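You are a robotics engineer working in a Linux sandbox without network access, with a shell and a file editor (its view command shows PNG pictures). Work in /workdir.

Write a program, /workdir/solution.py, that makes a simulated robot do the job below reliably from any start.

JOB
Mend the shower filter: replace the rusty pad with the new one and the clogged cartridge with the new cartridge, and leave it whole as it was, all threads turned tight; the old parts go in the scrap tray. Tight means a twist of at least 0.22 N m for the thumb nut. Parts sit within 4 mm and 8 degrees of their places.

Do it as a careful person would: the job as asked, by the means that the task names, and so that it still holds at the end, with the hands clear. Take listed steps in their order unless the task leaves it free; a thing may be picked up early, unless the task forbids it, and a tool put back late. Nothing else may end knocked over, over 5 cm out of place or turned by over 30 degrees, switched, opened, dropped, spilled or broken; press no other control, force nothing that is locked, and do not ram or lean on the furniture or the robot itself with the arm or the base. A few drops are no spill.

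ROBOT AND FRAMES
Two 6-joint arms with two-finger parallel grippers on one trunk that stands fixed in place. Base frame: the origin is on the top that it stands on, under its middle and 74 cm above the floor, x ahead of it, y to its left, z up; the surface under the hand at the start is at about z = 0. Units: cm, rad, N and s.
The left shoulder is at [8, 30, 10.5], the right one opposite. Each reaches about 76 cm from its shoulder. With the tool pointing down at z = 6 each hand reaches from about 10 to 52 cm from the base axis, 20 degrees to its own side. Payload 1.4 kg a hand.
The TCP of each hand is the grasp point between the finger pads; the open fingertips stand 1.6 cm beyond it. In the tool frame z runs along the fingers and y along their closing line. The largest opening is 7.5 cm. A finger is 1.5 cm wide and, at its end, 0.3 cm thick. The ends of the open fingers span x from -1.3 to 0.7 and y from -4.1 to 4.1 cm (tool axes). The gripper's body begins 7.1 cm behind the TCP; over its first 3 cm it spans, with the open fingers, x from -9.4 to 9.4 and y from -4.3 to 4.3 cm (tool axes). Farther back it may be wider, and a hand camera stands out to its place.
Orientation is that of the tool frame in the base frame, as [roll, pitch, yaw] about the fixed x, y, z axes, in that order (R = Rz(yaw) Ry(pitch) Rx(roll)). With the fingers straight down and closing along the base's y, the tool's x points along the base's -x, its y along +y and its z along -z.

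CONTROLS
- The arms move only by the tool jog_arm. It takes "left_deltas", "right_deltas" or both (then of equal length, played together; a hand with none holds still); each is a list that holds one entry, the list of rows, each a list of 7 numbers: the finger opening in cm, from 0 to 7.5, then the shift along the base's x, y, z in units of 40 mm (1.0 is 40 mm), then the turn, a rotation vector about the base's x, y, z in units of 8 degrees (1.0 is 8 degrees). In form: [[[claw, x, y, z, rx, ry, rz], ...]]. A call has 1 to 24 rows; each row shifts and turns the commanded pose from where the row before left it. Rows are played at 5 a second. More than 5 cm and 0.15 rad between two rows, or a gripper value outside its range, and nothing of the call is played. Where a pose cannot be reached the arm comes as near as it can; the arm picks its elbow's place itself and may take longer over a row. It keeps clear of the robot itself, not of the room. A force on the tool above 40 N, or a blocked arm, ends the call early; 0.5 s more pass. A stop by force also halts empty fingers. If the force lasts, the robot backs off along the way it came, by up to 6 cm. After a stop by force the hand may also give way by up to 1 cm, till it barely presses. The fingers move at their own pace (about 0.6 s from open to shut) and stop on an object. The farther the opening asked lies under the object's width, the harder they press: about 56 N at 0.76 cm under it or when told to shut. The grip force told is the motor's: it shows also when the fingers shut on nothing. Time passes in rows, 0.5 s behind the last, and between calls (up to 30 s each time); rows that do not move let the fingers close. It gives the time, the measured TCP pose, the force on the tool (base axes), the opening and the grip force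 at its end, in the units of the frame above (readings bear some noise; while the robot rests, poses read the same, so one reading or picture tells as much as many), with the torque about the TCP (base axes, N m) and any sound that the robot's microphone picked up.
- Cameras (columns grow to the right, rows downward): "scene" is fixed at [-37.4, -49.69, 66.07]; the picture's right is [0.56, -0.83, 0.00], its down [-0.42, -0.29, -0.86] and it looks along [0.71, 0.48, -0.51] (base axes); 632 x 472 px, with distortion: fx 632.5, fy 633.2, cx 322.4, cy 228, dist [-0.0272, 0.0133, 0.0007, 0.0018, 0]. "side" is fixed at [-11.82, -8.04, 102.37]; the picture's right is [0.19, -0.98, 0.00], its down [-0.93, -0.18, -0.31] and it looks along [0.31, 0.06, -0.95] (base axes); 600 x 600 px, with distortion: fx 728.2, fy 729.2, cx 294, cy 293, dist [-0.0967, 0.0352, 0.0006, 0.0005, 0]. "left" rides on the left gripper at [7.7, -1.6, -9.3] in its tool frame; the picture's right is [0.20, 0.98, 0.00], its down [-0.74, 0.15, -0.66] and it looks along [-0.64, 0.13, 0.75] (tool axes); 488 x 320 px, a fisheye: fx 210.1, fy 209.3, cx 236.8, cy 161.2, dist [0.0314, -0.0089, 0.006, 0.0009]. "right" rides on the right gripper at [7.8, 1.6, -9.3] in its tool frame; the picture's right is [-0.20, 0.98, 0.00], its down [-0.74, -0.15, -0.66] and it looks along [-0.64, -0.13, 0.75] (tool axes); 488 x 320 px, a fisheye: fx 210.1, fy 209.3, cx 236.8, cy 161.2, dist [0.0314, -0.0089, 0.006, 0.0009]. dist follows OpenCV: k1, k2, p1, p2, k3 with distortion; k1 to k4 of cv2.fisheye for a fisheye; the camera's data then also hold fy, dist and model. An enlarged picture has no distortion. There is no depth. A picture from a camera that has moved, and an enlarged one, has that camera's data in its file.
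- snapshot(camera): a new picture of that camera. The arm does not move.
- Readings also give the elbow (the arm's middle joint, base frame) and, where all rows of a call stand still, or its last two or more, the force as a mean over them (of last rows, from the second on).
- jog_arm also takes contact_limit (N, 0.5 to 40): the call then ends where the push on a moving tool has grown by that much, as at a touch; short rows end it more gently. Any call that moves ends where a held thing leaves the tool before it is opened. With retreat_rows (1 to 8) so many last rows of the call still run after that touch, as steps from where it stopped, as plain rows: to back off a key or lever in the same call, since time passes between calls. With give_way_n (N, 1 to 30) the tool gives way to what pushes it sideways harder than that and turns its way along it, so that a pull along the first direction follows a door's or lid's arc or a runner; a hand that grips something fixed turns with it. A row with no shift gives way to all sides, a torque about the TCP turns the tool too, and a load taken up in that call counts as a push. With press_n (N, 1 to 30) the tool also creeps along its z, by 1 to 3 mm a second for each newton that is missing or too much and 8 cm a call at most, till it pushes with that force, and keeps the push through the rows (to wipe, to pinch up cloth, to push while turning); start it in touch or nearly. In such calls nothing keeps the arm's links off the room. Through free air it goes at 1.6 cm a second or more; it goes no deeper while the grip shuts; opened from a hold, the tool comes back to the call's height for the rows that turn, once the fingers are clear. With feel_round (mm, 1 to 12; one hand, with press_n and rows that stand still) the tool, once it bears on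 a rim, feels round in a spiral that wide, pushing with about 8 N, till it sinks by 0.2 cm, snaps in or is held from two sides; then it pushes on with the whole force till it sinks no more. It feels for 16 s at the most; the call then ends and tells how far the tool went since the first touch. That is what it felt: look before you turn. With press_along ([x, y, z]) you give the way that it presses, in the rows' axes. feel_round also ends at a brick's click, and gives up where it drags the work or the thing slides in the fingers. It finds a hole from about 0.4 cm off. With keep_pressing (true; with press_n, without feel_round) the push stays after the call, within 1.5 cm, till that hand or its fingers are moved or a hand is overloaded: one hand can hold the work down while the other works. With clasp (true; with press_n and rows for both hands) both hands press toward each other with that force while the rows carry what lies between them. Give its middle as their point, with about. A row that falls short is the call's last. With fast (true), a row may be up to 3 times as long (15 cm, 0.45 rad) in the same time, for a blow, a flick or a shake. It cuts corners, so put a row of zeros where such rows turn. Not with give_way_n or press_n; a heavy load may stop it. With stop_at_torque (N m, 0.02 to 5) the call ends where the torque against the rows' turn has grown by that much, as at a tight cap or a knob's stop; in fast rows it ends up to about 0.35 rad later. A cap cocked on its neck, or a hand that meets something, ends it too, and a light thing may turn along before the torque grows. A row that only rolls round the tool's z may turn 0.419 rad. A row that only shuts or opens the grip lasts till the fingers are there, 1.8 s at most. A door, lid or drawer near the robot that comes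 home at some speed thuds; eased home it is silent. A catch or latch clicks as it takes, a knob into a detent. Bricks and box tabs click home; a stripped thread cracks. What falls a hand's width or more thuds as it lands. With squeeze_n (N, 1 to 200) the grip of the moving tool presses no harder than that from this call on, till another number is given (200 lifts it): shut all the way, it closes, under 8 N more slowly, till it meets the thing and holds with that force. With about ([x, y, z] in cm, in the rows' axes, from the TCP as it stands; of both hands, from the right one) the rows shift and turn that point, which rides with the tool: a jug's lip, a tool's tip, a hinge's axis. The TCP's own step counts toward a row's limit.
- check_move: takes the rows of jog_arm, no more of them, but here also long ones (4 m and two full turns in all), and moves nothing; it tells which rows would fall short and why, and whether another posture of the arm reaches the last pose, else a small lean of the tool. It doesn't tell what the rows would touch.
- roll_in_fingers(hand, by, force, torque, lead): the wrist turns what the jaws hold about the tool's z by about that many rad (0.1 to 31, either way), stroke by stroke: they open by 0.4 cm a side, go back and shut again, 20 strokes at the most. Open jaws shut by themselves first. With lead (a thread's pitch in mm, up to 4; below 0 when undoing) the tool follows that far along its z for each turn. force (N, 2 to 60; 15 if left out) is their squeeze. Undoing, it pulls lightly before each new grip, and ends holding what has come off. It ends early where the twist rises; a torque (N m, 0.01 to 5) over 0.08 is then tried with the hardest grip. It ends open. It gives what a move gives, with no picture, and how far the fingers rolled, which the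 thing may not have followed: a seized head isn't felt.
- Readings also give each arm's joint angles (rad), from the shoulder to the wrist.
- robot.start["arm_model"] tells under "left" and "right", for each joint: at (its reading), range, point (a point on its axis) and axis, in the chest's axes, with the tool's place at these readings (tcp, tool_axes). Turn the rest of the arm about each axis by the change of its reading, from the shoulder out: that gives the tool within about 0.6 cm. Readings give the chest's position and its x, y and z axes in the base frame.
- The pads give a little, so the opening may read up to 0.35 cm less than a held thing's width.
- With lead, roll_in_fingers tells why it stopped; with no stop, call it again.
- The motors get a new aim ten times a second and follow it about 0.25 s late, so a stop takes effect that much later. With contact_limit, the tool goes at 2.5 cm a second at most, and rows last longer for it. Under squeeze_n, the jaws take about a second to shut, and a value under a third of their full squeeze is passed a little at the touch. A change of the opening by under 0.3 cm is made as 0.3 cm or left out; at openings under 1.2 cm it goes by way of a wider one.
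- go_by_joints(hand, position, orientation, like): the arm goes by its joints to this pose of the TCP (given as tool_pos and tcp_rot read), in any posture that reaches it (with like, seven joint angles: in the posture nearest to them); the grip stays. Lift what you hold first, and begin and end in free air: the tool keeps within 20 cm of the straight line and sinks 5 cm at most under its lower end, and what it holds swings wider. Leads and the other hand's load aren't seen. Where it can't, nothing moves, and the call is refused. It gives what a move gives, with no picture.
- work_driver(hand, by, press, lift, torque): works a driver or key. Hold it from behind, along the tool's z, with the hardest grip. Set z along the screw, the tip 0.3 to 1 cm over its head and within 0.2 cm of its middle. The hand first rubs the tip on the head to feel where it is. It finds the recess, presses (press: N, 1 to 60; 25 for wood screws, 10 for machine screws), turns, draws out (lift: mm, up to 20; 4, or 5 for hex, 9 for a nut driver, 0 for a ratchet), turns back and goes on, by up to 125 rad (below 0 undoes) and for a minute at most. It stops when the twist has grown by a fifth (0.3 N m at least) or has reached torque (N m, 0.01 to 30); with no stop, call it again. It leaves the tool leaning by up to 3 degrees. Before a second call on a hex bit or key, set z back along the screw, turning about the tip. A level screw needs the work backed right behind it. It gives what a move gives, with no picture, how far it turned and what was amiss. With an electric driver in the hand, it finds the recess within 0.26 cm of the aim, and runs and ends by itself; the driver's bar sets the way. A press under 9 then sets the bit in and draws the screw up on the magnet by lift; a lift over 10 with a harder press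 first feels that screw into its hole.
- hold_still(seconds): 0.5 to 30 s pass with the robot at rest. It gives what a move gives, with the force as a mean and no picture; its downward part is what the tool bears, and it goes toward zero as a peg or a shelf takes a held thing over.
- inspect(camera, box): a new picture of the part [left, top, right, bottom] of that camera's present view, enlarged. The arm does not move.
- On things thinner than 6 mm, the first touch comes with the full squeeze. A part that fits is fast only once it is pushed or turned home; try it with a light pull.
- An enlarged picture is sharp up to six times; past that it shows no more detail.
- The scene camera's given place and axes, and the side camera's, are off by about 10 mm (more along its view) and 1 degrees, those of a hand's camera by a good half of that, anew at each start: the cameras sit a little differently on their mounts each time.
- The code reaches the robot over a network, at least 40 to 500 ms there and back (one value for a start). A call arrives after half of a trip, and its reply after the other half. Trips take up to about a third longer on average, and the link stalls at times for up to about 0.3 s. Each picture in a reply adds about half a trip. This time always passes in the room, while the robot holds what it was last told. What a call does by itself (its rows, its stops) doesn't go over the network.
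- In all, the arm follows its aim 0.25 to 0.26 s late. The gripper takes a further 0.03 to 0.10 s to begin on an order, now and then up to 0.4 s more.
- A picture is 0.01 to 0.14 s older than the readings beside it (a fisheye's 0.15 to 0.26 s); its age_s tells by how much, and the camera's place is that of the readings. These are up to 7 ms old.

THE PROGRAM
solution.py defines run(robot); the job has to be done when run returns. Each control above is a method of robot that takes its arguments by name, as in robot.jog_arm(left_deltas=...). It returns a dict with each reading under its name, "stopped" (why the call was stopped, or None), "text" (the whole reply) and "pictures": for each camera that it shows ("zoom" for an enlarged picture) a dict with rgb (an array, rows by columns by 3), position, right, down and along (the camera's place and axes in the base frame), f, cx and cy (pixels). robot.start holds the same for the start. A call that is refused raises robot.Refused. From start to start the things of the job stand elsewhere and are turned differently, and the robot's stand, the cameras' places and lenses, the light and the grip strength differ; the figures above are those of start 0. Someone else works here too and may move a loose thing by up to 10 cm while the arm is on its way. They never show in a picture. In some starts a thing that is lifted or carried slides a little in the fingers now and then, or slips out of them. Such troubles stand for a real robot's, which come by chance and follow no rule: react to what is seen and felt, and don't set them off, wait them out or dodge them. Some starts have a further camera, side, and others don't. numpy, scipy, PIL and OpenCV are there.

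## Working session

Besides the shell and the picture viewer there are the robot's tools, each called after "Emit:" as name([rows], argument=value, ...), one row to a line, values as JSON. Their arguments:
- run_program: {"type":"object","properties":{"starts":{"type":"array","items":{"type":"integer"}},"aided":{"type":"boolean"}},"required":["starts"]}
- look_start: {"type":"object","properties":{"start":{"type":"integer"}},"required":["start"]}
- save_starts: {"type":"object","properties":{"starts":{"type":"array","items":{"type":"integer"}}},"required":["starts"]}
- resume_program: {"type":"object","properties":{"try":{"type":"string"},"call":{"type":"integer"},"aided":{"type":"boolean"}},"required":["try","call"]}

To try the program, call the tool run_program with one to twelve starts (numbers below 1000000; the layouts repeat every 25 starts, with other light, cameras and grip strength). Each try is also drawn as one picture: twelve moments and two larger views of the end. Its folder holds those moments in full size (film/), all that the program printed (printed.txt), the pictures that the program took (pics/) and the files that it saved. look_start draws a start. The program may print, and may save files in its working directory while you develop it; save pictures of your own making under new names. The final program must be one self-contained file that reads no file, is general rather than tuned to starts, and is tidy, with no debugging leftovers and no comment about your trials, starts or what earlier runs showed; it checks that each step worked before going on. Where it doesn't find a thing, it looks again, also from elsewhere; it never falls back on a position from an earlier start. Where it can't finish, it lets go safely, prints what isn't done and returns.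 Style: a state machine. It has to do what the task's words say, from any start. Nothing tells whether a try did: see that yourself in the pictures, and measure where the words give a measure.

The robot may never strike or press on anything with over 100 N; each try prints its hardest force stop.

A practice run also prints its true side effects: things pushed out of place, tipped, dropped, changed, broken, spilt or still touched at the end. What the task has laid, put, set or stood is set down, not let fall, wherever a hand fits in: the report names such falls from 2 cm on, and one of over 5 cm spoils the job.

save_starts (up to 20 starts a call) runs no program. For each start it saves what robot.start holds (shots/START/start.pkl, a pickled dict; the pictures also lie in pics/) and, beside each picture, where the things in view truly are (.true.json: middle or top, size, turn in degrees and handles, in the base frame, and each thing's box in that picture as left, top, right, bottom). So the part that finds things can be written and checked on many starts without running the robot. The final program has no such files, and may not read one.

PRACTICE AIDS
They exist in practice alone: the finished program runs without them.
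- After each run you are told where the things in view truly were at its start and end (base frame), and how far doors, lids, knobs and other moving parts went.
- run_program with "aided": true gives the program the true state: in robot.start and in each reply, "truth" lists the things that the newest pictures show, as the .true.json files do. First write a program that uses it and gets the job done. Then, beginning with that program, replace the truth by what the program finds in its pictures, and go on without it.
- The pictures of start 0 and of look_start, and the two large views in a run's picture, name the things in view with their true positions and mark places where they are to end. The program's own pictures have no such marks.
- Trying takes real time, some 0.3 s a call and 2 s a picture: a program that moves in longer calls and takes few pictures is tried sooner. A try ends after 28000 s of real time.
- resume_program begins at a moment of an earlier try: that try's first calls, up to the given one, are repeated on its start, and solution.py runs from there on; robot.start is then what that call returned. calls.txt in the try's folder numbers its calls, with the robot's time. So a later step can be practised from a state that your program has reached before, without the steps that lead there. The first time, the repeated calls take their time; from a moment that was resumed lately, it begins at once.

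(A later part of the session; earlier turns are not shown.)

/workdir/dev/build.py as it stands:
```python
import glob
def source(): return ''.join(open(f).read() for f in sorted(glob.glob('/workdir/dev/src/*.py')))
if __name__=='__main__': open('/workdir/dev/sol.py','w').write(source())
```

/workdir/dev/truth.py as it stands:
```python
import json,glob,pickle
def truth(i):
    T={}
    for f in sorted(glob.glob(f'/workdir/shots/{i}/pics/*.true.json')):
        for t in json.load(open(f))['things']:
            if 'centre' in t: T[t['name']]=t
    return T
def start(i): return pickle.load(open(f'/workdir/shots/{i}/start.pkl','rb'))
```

Emit:
resume_program(try="039_start209", call=256, aided=true)

```text
start 209: the program ran to its end; ended at 471 s after 2 calls; force stops 0; side effects: none; picture: runs/048_start209/film.png
truly, at the start (base frame, cm): new pad middle [35.1, -27.5, 1.0], turned 91.0 degrees; new cartridge middle [24.1, -13.2, 3.0], turned -97.0 degrees; spreader disc middle [23.5, 5.0, 12.6], turned -90.0 degrees; filter bell middle [23.5, 5.0, 9.1], turned -90.0 degrees; sealing ring middle [23.5, 5.0, 14.6], turned -90.0 degrees; thumb nut middle [23.5, 5.0, 16.0], turned -90.0 degrees; rusty pad middle [23.5, 5.0, 5.0], turned -90.0 degrees; clogged cartridge middle [23.5, 5.0, 9.0], turned -90.0 degrees; scrap tray top [30.3, 38.8, 0.4], turned -81.0 degrees; scrap tray middle [30.3, 38.8, 1.5], turned -81.0 degrees; leaflet middle [49.1, 1.3, 13.3], turned -84.0 degrees
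truly, at the end (base frame, cm): new pad middle [35.1, -27.5, 1.0], turned 91.0 degrees; new cartridge middle [24.1, -13.2, 3.0], turned -97.0 degrees; spreader disc middle [23.5, 5.0, 12.6], turned -90.0 degrees; filter bell middle [26.0, -42.0, 5.1], turned 142.0 degrees; sealing ring middle [33.6, -7.3, 0.5], turned -70.0 degrees; thumb nut middle [23.5, 21.3, 0.9], turned 1.0 degrees; rusty pad middle [23.5, 5.0, 5.0], turned -90.0 degrees; clogged cartridge middle [23.5, 5.0, 9.0], turned -90.0 degrees; scrap tray top [30.3, 38.8, 0.4], turned -81.0 degrees; scrap tray middle [30.3, 38.8, 1.5], turned -81.0 degrees
foot [  6.18 -30.04   0.  ]
Traceback (most recent call last):
  File "/workdir/dev/e1.py", line 8, in go
    try: fn(J,P)
         ~~^^^^^
  File "/workdir/dev/e1.py", line 86, in plate
    (arm.travel if k==0 else arm.line)(p+7*UP-tip,rot); arm.settle(p+6*UP-tip,rot,.15,2)
    ~~~~~~~~~~~~~~~~~~~~~~~~~~~~~~~~~~^^^^^^^^^^^^^^^^
  File "/workdir/dev/sol.py", line 1025, in travel
    self.travel_to(self.stance(pos, rot), 0.0)
    ~~~~~~~~~~~~~~^^^^^^^^^^^^^^^^^^^^^^^^^^^^
  File "/workdir/dev/sol.py", line 1030, in travel_to
    corners = self.route(goal)
  File "/workdir/dev/sol.py", line 929, in route
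    raise Trouble(f"the {self.side} arm finds no free way")
sol.Trouble: the left arm finds no free way
```

```bash
cd /workdir/dev && python3 build.py && wc -l sol.py src/* && cat src/10_head.py src/60_arm.py
```

```text
  2294 sol.py
    68 src/10_head.py
   134 src/20_kin.py
   296 src/30_cam.py
   147 src/40_models.py
   102 src/50_room.py
   293 src/60_arm.py
   553 src/65_bench.py
   222 src/70_plan.py
   479 src/80_job.py
  4588 total
"""Mends the shower filter: strips the rod, scraps the old pad and cartridge, rebuilds it with the new ones.

All lengths are in cm. The joint readings are corrected by a model that is fitted to the hand cameras' views of
the filter; every part is found again just before it is taken, and measured in the fingers before it is threaded.
"""
from dataclasses import dataclass, replace
from itertools import islice, product

import cv2
import numpy as np
from scipy.sparse.csgraph import dijkstra
from scipy.spatial.distance import cdist
from scipy.spatial.transform import Rotation

UP = np.array([0.0, 0.0, 1.0])
deg = np.radians


class Trouble(Exception):
    """A step did not work."""


def turn(vector):
    vector = np.array(vector, float)
    return Rotation.from_rotvec(vector.reshape(-1, 3)).as_matrix().reshape(vector.shape + (3,))


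def turn_of(matrix):
    return Rotation.from_matrix(matrix).as_rotvec()


def about_z(angle):
    return turn(np.multiply.outer(angle, UP))


def heading(vector):
    return np.arctan2(vector[..., 1], vector[..., 0])


def length(vector):
    return np.linalg.norm(vector, axis=-1)


def unit(vector):
    return vector / (length(vector)[..., None] + 1e-12)


def wrap(angle):
    return (angle + np.pi) % (2 * np.pi) - np.pi


def at_height(point, z):
    return np.array([point[0], point[1], z])


def apply(rot, vector):
    return (rot @ vector[..., None])[..., 0]


def inverse(rot):
    return np.swapaxes(rot, -1, -2)


def small_turn(rot):
    """The turn vector of a small rotation, quickly."""
    return 0.5 * (rot - inverse(rot))[..., [2, 0, 1], [1, 2, 0]]


# ---------------------------------------------------------------- an arm

OPEN = 7.5
HARDEST = 200
ROUTE_TRIALS = (0, 0.0, 1.8), (200, 0.6, 1.8), (400, 1.0, 1.8), (600, 1.5, 1.8), (400, 0.7, 1.2), (600, 1.3, 0.9)
JOINT_MARGIN = 0.02
DRAG = np.array([3.0, 6.0, 5.0, 3.5, 4.5, 3.5]) * 1e-3     # how far friction holds each joint behind its aim
STANCE_SCALE = np.array([30, 1, 1, 12, 15, 15])
LEVERS = np.array([35, 35, 30, 18, 14, 10])               # about how far each joint moves the hand for one rad
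NO_LOAD = np.zeros((0, 4))
BATCH = 400                                               # postures that are tested at once


class Arm:
    """An arm with its hand camera. A posture is its six joint readings; a stance is the (bearing, radius, height,
    yaw, tilt, lean) of its tool about its foot, the yaw being counted from the bearing."""

    def __init__(self, robot, side, obstacles):
        self.robot, self.side, self.obstacles = robot, side, obstacles
        self.chain = Chain(robot.start, side)
        self.foot = at_height(self.chain.points[0], 0)
        self.q, self.slack, self.drag = self.chain.zero, np.zeros(6), np.zeros(6)
        self.claw, self.load, self.load_width = OPEN, NO_LOAD, 0.0
        self.random = np.random.default_rng(0)
        self.note(robot.start)
        self.visited, self.shunned = [self.q], []
        self.lens = robot.start["pictures"][side]
        view, rot = View(self.lens), self.read_rot
        self.calibration = Calibration(self.chain, (view.eye - self.read_pos) @ rot, view.axes @ rot)

    # ---- readings

    def note(self, reply):
        def reading(name):
            return np.array(reply[f"{self.side}_{name}"], float)
        self.read_pos, self.read_rot = reading("tool_pos"), Rotation.from_euler("xyz", reading("tcp_rot")).as_matrix()
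        q = solve_joints(self.chain.walk, self.read_pos, self.read_rot, reading("joint angles")[JOINTS])[0]
        self.q, self.slack = q, np.clip(self.slack + (q - self.q) / 0.004, -1, 1)
        self.width, self.torque = reading("width"), reading("torque")

    def walk(self, q):
        return self.calibration.walk(q, self.slack)

    def pose(self):
        return self.walk(self.q)[:2]

    # ---- pictures

    def view(self, picture, load=NO_LOAD):
        (pos, rot), (eye, axes) = self.pose(), self.calibration.mount()
        view = View(picture, pos + rot @ eye, axes @ rot.T)
        blocks = [*hand_blocks(self.width, rot, pos), Balls(load[:, :3] @ rot.T + pos, 1.35 * load[:, 3])]
        view.blocked = lambda points: np.any([block.hides(points, view.eye) for block in blocks], 0)
        return view

    def snapshot(self):
        return self.view(self.robot.snapshot(camera=self.side)["pictures"][self.side], self.load).mask_hand()

    def zoom(self, point, radius):
        """An enlarged picture of what lies within radius of the point."""
        view = self.view(self.lens)
        half = max(25.0, view.f * np.arctan(radius / length(point - view.eye)))
        size = np.array(view.rgb.shape[1::-1])
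        middle = np.clip(view.project(point), 20, size - 20)
        frame = [int(v) for v in (*np.maximum(middle - half, 0), *np.minimum(middle + half, size))]
        return self.view(self.robot.inspect(camera=self.side, box=frame)["pictures"]["zoom"])

    # ---- stances

    def stance(self, pos, rot):
        away = pos - self.foot
        turned = inverse(about_z(heading(away))) @ rot @ DOWN
        angles = Rotation.from_matrix(turned.reshape(-1, 3, 3)).as_euler("ZYX").reshape(pos.shape) * [1, 1, -1]
        return np.concatenate([np.stack([heading(away), length(away[..., :2]), pos[..., 2]], -1), angles], -1)

    def pose_at(self, stances):
        bearing, radius, z, yaw, tilt, lean = np.moveaxis(stances, -1, 0)
        pos = self.foot + np.stack([radius * np.cos(bearing), radius * np.sin(bearing), z], -1)
        return pos, tool_rot(bearing + yaw, tilt, lean)

    def mirrored(self, stance):
        """A stance whose bearing counts toward the robot's middle, for this arm."""
        return np.array(stance) * [-np.sign(self.foot[1]), 1, 1, 1, 1, 1]

    def bearing(self, point):
        return heading(point - self.foot)

    def yaw_at(self, point):
        """The tool's yaw, counted from the point's bearing."""
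        return wrap(heading(self.pose()[1][:, 1]) - np.pi / 2 - self.bearing(point))

    def reach(self, stances):
        """The joint readings at these stances, and how far they stay from the joints' limits."""
        guess = np.broadcast_to(self.chain.zero, stances.shape) * [0, 1, 1, 1, 1, 0]
        guess[..., [0, 5]] = stances[..., [0, 3]] * np.sign(self.chain.axes[[0, 5], 2])
        q, solved = solve_joints(self.walk, *self.pose_at(stances), guess)
        return q, np.where(solved, self.chain.margin(q), -1.0)

    def limb_balls(self, joints, upper_arm):
        """The centres of the balls that fill the upper arm, or the forearm and wrist."""
        ends = [(1, 2, 6)] if upper_arm else [(2, 3, 6), (3, 4, 2)]
        return np.concatenate([joints[..., a, None, :] + np.linspace(0, 1, count)[:, None]
                               * (joints[..., b, None, :] - joints[..., a, None, :]) for a, b, count in ends], -2)

    def hand(self, width=None, load=None):
        balls = hand_balls(self.width if width is None else width, self.calibration.eye[1])
        return np.vstack([balls, self.load if load is None else load])

    def body(self, q):
        """The arm as an obstacle."""
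        pos, rot, joints, _ = self.walk(q)
        hand = self.hand()[self.hand()[:, 3] > 0.6]
        limbs = np.vstack([self.limb_balls(joints, True), self.limb_balls(joints, False)])
        return Balls(np.vstack([hand[:, :3] @ rot.T + pos, limbs]), np.r_[hand[:, 3] + 1.5, np.full(len(limbs), 6.0)])

    def gaps(self, q, obstacles, hand=None):
        """The gap of each ball of hand and forearm to the obstacles; for the hand, its own upper arm is one."""
        hand = self.hand() if hand is None else hand
        if q.size > 6 * BATCH:
            batches = np.array_split(q.reshape(-1, 6), q.size // (6 * BATCH) + 1)
            return np.vstack([self.gaps(batch, obstacles, hand) for batch in batches]).reshape(*q.shape[:-1], -1)
        pos, rot, joints, _ = self.walk(q)
        centres = hand[:, :3] @ inverse(rot) + pos[..., None, :]
        upper_arm, forearm = self.limb_balls(joints, True), self.limb_balls(joints, False)
        own = length(centres[..., None, :] - upper_arm[..., None, :, :]).min(-1) - 4.7
        centres, radii = np.concatenate([centres, forearm], -2), np.r_[hand[:, 3], np.full(forearm.shape[-2], 4.2)]
        distances = np.min([obstacle.distance(centres) for obstacle in obstacles], 0)
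        distances[..., :len(hand)] = np.minimum(distances[..., :len(hand)], own)
        return distances - radii

    def clearance(self, stances, obstacles, hand=None):
        """The gap and the joints' margin at these stances."""
        q, margin = self.reach(stances)
        return self.gaps(q, obstacles, hand).min(-1), margin

    def viewpoints(self, target, radius, distances, careful=False):
        """Free stances from which the camera has what lies within radius of the target in the clear part of its
        picture. A careful arm stays high and near its foot."""
        low, high = ([-0.9, 16, 18, -1, -0.5, 0], [0.9, 21, 27, 1, 0.2, 0]) if careful else (
            [-0.9, 15, 14, -2, -0.65, 0], [0.9, 45, 30, 2, 0.4, 0])
        stances = self.random.uniform(low, high, (25000, 6)) + self.bearing(target) * np.eye(6)[0]
        (pos, rot), (eye, axes) = self.pose_at(stances), self.calibration.mount()
        sight = apply(axes @ inverse(rot), target - pos - apply(rot, eye))
        (across, up), half = np.arctan2(sight[:, :2] * [1, -1], sight[:, 2:]).T, np.arctan(radius / length(sight))
        stances = stances[(np.abs(across) + half < deg(45)) & (up + half < deg(42)) & (up - half / 2 > deg(4))
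                          & (length(sight) > distances[0]) & (length(sight) < distances[1])][:600]
        if len(stances):
            gap, margin = self.clearance(stances, self.obstacles(self))
            stances = stances[(gap > (4.5 if careful else 3)) & (margin > 0.06)]
        return stances

    def posture(self, stances):
        """The joint readings at these stances, or as near them as the joints allow."""
        return np.clip(self.reach(stances)[0], self.chain.low + JOINT_MARGIN, self.chain.high - JOINT_MARGIN)

    def route(self, goal):
        """Postures that lead to the goal's clear of everything; a load is kept low and upright where it can be."""
        ends, obstacles = np.array([self.q, goal]), self.obstacles(self)
        gaps, (first, last) = self.gaps(ends, obstacles), self.stance(*self.walk(ends)[:2])
        gaps = np.minimum(gaps, np.maximum(gaps.min(1, keepdims=True), 1.3))

        def blocked(q):
            away = length((q[:, None] - ends) * LEVERS)[..., None]
            return (self.gaps(q, obstacles) < np.minimum(clearance, (gaps - 0.15 + 0.15 * away).min(1))).any(1)

        for count, scatter, clearance in ROUTE_TRIALS if gaps[1].min() > 0 else ():
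            nodes = ends
            if count:
                mixes = 1.6 * self.random.random((count, 1)) + self.random.normal(-0.3, 0.25, (count, 6))
                noise = self.random.normal(0, scatter, (count, 6)) * [0.22, 7, 8, 0.6, 0.3, 0]
                noise[:, 2] = np.abs(noise[:, 2])
                stances = first + np.clip(mixes, 0, 1) * (last - first) + noise * (self.random.random((count, 6)) < 0.6)
                stances[::6, 2], stances[::6, 4] = self.random.uniform(18, 26, len(stances[::6])), deg(-25)
                postures = self.posture(stances)
                nodes = np.vstack([ends, postures[~blocked(postures)]])
            stances = self.stance(*self.walk(nodes)[:2])
            unease = (0.04 * stances[:, 2] + length(stances[:, 4:] - last[4:])) * bool(len(self.load))
            path = cheapest_path(nodes, LEVERS, unease, blocked)
            if path is not None:
                return path
        self.shunned.append(last)
        raise Trouble(f"the {self.side} arm finds no free way")

    # ---- motion

    def jog(self, rows, **limits):
        """Plays rows of (shift, turn); returns why the robot stopped them, if it did."""
        rows = [[float(self.claw), *map(float, row[:3] / 4), *map(float, row[3:] / deg(8))] for row in rows]
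        for i in range(0, len(rows), 24):
            reply = self.robot.jog_arm(**{self.side + "_deltas": [rows[i:i + 24]]}, **limits)
            self.note(reply)
            if len(self.load) and self.width < self.load_width - 0.8:
                self.load = NO_LOAD
                raise Trouble(f"the {self.side} hand has lost its load")
            if reply["stopped"]:
                return reply["stopped"]
        return None

    def follow(self, q, step=3.0, turn_step=0.12, rest=1, **limits):
        """Goes through closely spaced postures, of which the first is about the present one, easing in and out."""
        q = np.vstack([self.q, np.clip(q, self.chain.low, self.chain.high)])
        pos, rot = self.chain.walk(q)[:2]
        shifts, turns = length(np.diff(pos, axis=0)), length(turn_of(rot[1:] @ inverse(rot[:-1])))
        times = np.r_[0, np.cumsum(np.maximum(shifts / step, turns / turn_step))]
        count = int(times[-1]) + (3 if times[-1] > 2 else 1)
        pace = np.minimum(np.minimum(np.arange(1, count + 1), np.arange(count, 0, -1)), 2.5)
        moments = np.r_[0, np.cumsum(pace)] / pace.sum() * times[-1]
        q = np.stack([np.interp(moments, times, column) for column in q.T], -1)
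        drags = [self.drag]
        for change in np.diff(q, axis=0):
            drags.append(np.clip(drags[-1] + 2 * change, -DRAG, DRAG))
        pos, rot = self.chain.walk(q + drags - self.drag)[:2]
        self.drag = drags[-1]
        rows = np.c_[np.diff(pos, axis=0), turn_of(rot[1:] @ inverse(rot[:-1]))]
        return self.jog(np.vstack([rows, np.zeros((rest, 6))]), **limits)

    def trace(self, pos, rot, **options):
        """Goes through closely spaced poses."""
        return self.follow(solve_joints(self.walk, pos, rot, self.reach(self.stance(pos, rot))[0])[0], **options)

    def line(self, pos, rot=None, **options):
        """Goes straight to a pose."""
        here, facing = self.pose()
        swing = np.zeros(3) if rot is None else turn_of(rot @ facing.T)
        shares = np.linspace(0, 1, int(length(pos - here) + 10 * length(swing)) + 2)[:, None]
        return self.trace(here + shares * (pos - here), turn(shares * swing) @ facing, **options)

    def settle(self, pos, rot, tolerance=0.1, tries=6):
        """Corrects what the soft joints have left undone."""
        for _ in range(tries):
            here, facing = self.pose()
            miss, twist = length((pos - here) * [1, 1, 0.6]), length(turn_of(rot @ facing.T))
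            if miss < tolerance and twist < 0.01 + 0.1 * tolerance:
                break
            self.line(pos, rot, step=1.5, rest=0)

    def reach_for(self, pos, rot=None, **options):
        """Goes straight to a pose, where nothing should stop it."""
        stopped = self.line(pos, rot, **options)
        if stopped:
            raise Trouble(f"the {self.side} arm was stopped: {stopped}")

    def shift(self, way, **options):
        self.reach_for(self.pose()[0] + way, **options)

    def rise(self, height, **options):
        self.shift(height * UP, **options)

    def lower(self, pos, rot):
        """Goes down to a pose a stretch at a time, and no farther once something holds the hand back."""
        for stretches in range(int((self.pose()[0][2] - pos[2]) / 2.5) + 1, 0, -1):
            aim = at_height(pos, pos[2] + (self.pose()[0][2] - pos[2]) * (stretches - 1) / stretches)
            if self.line(aim, rot, step=1.3) or self.pose()[0][2] > aim[2] + 0.7:
                self.shunned.append(self.stance(pos, rot))
                raise Trouble(f"something holds the {self.side} hand back")

    def touch_down(self, depth):
        """Sinks in small steps until the hand falls behind its aim, then takes its weight off again; tells whether
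        it touched within depth."""
        self.rise(-0.5, rest=0)
        start = self.pose()[0][2]
        for sunk in np.arange(0.3, depth - 0.5, 0.3):
            self.rise(-0.3, rest=0)
            behind = self.pose()[0][2] - (start - sunk)
            if behind > 0.3:
                self.rise(behind, rest=0)
                return True
        return False

    def swing(self, axis, yaw, rise=0.0, **options):
        """Goes round an upright axis to this yaw."""
        pos, rot = self.pose()
        shares = np.linspace(0, 1, 30)
        turns = about_z(shares * (yaw - self.yaw_at(axis)))
        return self.trace(axis + apply(turns, pos - axis) + np.outer(shares * rise, UP), turns @ rot, **options)

    def travel(self, pos, rot):
        self.travel_to(self.stance(pos, rot), 0.0)

    def travel_to(self, stance, near_enough=0.1):
        goal = self.posture(stance)
        if np.abs(goal - self.q).max() > near_enough:
            corners = self.route(goal)
            postures = np.vstack([np.linspace(a, b, 25) for a, b in zip(corners, corners[1:])])
            stopped = self.follow(postures, step=2.5 if len(self.load) else 3.8)
            if stopped:
                raise Trouble(f"the {self.side} arm was stopped on its way: {stopped}")

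    def grip(self, opening, squeeze=HARDEST):
        self.claw, self.load = min(opening, OPEN), NO_LOAD
        self.jog(np.zeros((1, 6)), squeeze_n=squeeze)
```

```bash
cd /workdir/dev && cat f1.py; cat e1.py | head -80; ls
```

```text
import sys,time
from sol import *
from truth import *
np.set_printoptions(precision=1,suppress=True,linewidth=200)
class R:
    def __init__(s,i): s.start=start(i)
def setup(i,rng=None):
    T=truth(i); b=Bench(R(i)); c=lambda n: np.array(T[n]['centre'])*[1,1,0]
    b.site=c('filter bell'); b.tray=at_height(c('scrap tray'),deg(T['scrap tray']['yaw'])); b.leaflet=at_height(c('leaflet'),deg(T['leaflet']['yaw']+90))
    for p in b.parts[6:]: p.base,p.place=c(p.name),'table'
    b.fix_site()
    if rng is not None:
        for a in b.arms: a.calibration.values=rng.normal(0,1,33)*a.calibration.SPREAD*np.repeat([.5,.5,.6,.6,1.1,1,1,.7,.7,.7,.7],3)
    return b
def simulate(i,seed,verbose=False):
    b=setup(i,np.random.default_rng(seed*100+i)); P=Planner(b); nut,ring,bell,disc,oc,op,npad,nc=b.parts; out=[]; bad=[]
    P.keep_room_for(bell); n=0
    for a in b.arms: P.working_stances(a)
    for part,goal in [(nut,'table'),(ring,'table'),(bell,'table'),(disc,'table'),(oc,'tray'),(op,'tray'),(npad,'rod'),(nc,'rod'),(disc,'rod'),(bell,'rod'),(ring,'rod'),(nut,'rod')]:
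        for k in range(4):
            m=P.move(part,goal); n+=1
            if m is None or k==3: bad.append('!!!'+part.name+'>'+goal); part.place=goal; part.base=np.array([90,90,0.]); break
            e0=P.ease(m.arm,part,m.hold,part.base[None],part.place)[0]; e1=P.ease(m.arm,part,m.hold,m.target[None],m.goal)[0]
            tilt=round(np.degrees(m.arm.stance(*m.hold.tool(m.arm,part.base,0.))[4]))
            s='%s%s:%s%d(%.0f/%.1f,%.0f/%.1f)'%(part.name.split()[0][0],part.name.split()[1][:3],m.arm.side[0],tilt,np.degrees(YAWS[e0.argmax()]),e0.max(),np.degrees(YAWS[e1.argmax()]),e1.max())+('>%.0f,%.0f'%tuple(m.target[:2]) if m.goal=='table' else '')
            if part is nut: k_=P.stroke(m.arm,nut,m.hold); s+=str(round(np.degrees(k_.span)))
            if min(e0.max(),e1.max())<1 or part is nut and k_.span<1: bad.append(s)
            out.append(s); part.base,part.place=m.target,m.goal
            if m.goal==goal: break
    if bad or verbose: print(i,seed,b.site[:2],n,' '.join(out if verbose else bad),flush=True)
if __name__=='__main__':
  for seed in eval(sys.argv[2]):
    for i in eval(sys.argv[1]): simulate(i,seed,len(sys.argv)>3)
import tracer; from tracer import *
def rows_to(arm,pos,rot,frm=None):
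    q=arm.posture(arm.stance(pos,rot)); p1,r1=arm.chain.walk(q)[:2]; p0,r0=arm.chain.walk(arm.q if frm is None else frm)[:2]
    return [float(arm.claw),*map(float,(p1-p0)/4),*map(float,turn_of(r1@r0.T)/deg(8))],q
def go(robot,ck,fn):
    LOG.clear(); harness.VIEWS.clear()
    J,name=pickle.load(open(ck,'rb')); P=J.robot; P.attach(robot); upgrade(J); tracer.P=P; tracer.JOB=J
    try: fn(J,P)
    except Exception: both(traceback.format_exc())
    finally: dump(P)
def foot(J,P):
    m=J.move; arm=m.arm; part=m.part; B=J.bench
    B.make_way(arm); arm.grip(part.opening)
    for tilt,yaw in ((20,-15),(-10,None)):
        m.hold=part.hold(tilt)
        y=deg(yaw) if yaw is not None else J.planner.best_yaw(arm,part,m.hold,part.base,'table')
        part.yaw=arm.bearing(part.base)+y
        arm.travel(*J.over_part(5.0))
        rows=[];q=None
        for h in (4,3,2,1,0):
            r,q=rows_to(arm,*J.over_part(h),q); rows.append(r)
            print('h',h,'gap',arm.gap(q,B.furniture()),'self',arm.gap(q,[]),'margin',arm.chain.margin(q),q)
        print(tilt,np.degrees(y),P.check_move(**{arm.side+'_deltas':[rows]})['text'])
        for h in np.arange(4.5,-.1,-.5):
            s=arm.line(*J.over_part(h),rest=2); off=arm.pose()[0]-J.over_part(h)[0]
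            print(h,'off',off,'F',arm.force,'T',arm.torque,s)
            if s or off[2]>.6: break
        cv2.imwrite('foot%d.png'%tilt,P.inspect(camera='scene',box=[250,200,620,470])['pictures']['zoom']['rgb'][...,::-1])
        arm.line(*J.over_part(5))
    B.go(arm,LOOKOUTS[0])
def slides(J,P):
    B=J.bench; nut,ring,bell,disc,oc,op,npad,nc=B.parts
    for part,trials in ((bell,[(2.7,0,0),(1.5,0.7,0),(3.3,0,12)]),(nc,[(1.0,0,0),(1.4,0.0,0),(0.6,0.7,-10)]),(disc,[(.45,.5,0)]),(nut,[(.5,.4,0)])):
        for dz,dx,dt in trials:
            m=J.move=J.planner.move(part,'rod'); arm=m.arm; nominal=m.grasp; tilt=round(tl(nominal)); home=part.base.copy()
            true=replace(part,grip=part.grip+dz).hold(tilt+dt); true.pos=true.pos+dx*true.rot[:,0]
            m.hold=true; J.take(); J.lift(); true=m.hold
            m.hold=nominal; m.yaw=J.planner.best_yaw(arm,part,nominal,B.on_rod(part.seat),'rod'); poses=J.planner.beside_rod(m); m.hold=true
            for k,(pos,rot) in enumerate(poses):
                try: arm.travel(pos+(dz if k==len(poses)-1 else 0)*UP,rot)
                except Trouble as e: print(e); continue
                shot(arm,part,nominal,true,P,'beside%d'%k)
            m.goal,m.target='table',at_height(home,0)
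            m.yaw=J.planner.best_yaw(arm,part,true,m.target,'table'); J.hover_over_target(); shot(arm,part,nominal,true,P,'table')
            meas=J.measure; J.measure=lambda: False; J.set_down(); del J.measure
            if part.place=='unknown': J.find()
def shot(arm,part,nominal,true,P,tag):
    pos,rot=arm.pose(); fr=rot@nominal.rot; base=pos+rot@nominal.pos; above=part.top-part.tips()[2]
    v=arm.zoom(base+(part.top-above*.7)/2*fr[:,2],1.2*part.size+0.8+.35*above)
    keep(v,'slid',name=part.name,hold=(nominal.rot,nominal.pos),true=(true.rot,true.pos),pose=(pos,rot),width=arm.width,where=tag,truth={a:dict(t) for a,t in P.truth.items()})
    print('shot',part.name,tag,tinfo(part.name,pos+rot@(true.pos+part.top/2*true.rot[:,2])))
def hang(J,P):
    B=J.bench; m=J.move; arm=m.arm; bell=m.part
    pos,rot=arm.pose(); arm.rise(3.6,step=1.5); side=unit(at_height(rot[:,1],0)); sw=turn(deg(7)*np.cross(UP,side)); piv=B.on_rod(10)
    p=arm.pose()[0]; arm.line(piv+sw@(p-piv),sw@rot,rest=2); arm.rise(-.7); arm.grip(bell.opening); arm.rise(9)
    for a in (arm,[o for o in B.arms if o is not arm][0]):
        B.make_way(a); st=a.viewpoints(B.on_rod(10),8.5,(20,42))
        for s in st[:5]:
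            a.travel_to(s); v=zoom_on(a,bell,B.on_rod(6.5),1.0)
            keep(v,'hang',pose=a.pose(),width=a.width,site=B.site,truth={a:dict(t) for a,t in P.truth.items()}); print(tinfo('filter bell'))
def nobell(J,P):
    B=J.bench; bell=J.bell
    for a in B.arms[::-1]:
        B.make_way(a); st=a.viewpoints(B.on_rod(10),8.5,(20,42))
        for s in st[:7]:
            a.travel_to(s); v=zoom_on(a,bell,B.on_rod(5.3),2.0)
            keep(v,'hang',pose=a.pose(),width=a.width,site=B.site,truth={a:dict(t) for a,t in P.truth.items()})
def hang2(J,P):
    B=J.bench; bell=J.bell; rng=np.random.default_rng(1)
    for k,ang in enumerate((0,180,60)):
        m=J.move; arm=m.arm
        pos,rot=arm.pose(); side=about_z(deg(ang))@unit(at_height(rot[:,0],0)); sw=turn(deg(6)*np.cross(UP,side)); piv=B.on_rod(10)
        arm.rise(3.6,step=1.5); p=arm.pose()[0]; arm.line(piv+sw@(p-piv),sw@rot,rest=2); arm.rise(-.7); arm.grip(bell.opening)
        bell.place='hand'; s=J.recover
        while not (s==J.choose and bell.place=='table'):
            print('[%d]'%P.n,s.__name__); s=J.step(J.find if s==J.review else s)
        B.find_on_rod(arm,B.parts[3]); B.search_rod(replace(B.parts[3],height=1.21)); both(ang,tinfo('spreader disc'),tinfo('filter bell'))
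        J.move=J.planner.move(bell,'rod'); s=J.take
        while s!=J.choose: s=J.step(s)
        J.move=J.planner.move(bell,'table'); J.take()
__pycache__
b1.py
b10.py
b11.py
b12.py
b13.py
b2.py
b3.py
b4.py
b5.py
b6.py
b7.py
b8.py
b9.py
build.py
c1.py
c2.py
cal.pkl
ck
dbg.py
devsol.py
dropsol.py
e1.py
exp.py
f1.py
f2.py
f3.py
f4.py
f5.py
f6.py
f7.py
g1.py
g10.py
g11.py
g12.py
g2.py
g3.py
g4.py
g5.py
g6.py
g7.py
g8.py
g9.py
harness.py
kin.py
lay.py
lay2.py
lg
lib0.py
m1.py
m2.py
m3.py
m4.py
m5.py
m6.py
m7.py
mon.sh
mont.py
moves.py
n1.py
n2.py
p1.py
p2.py
p3.py
pv.py
r1.py
r2.py
r3.py
r4.py
r5.py
rect.py
rep.py
rs
s1.py
show.py
sol.py
sol_030.py
sol_038.py
src
t1.py
t10.py
t11.py
t12.py
t2.py
t3.py
t4.py
t5.py
t6.py
t7.py
t8.py
t9.py
tracer.py
truth.py
v1.py
v2.py
v3.py
v4.py
vis.py
```

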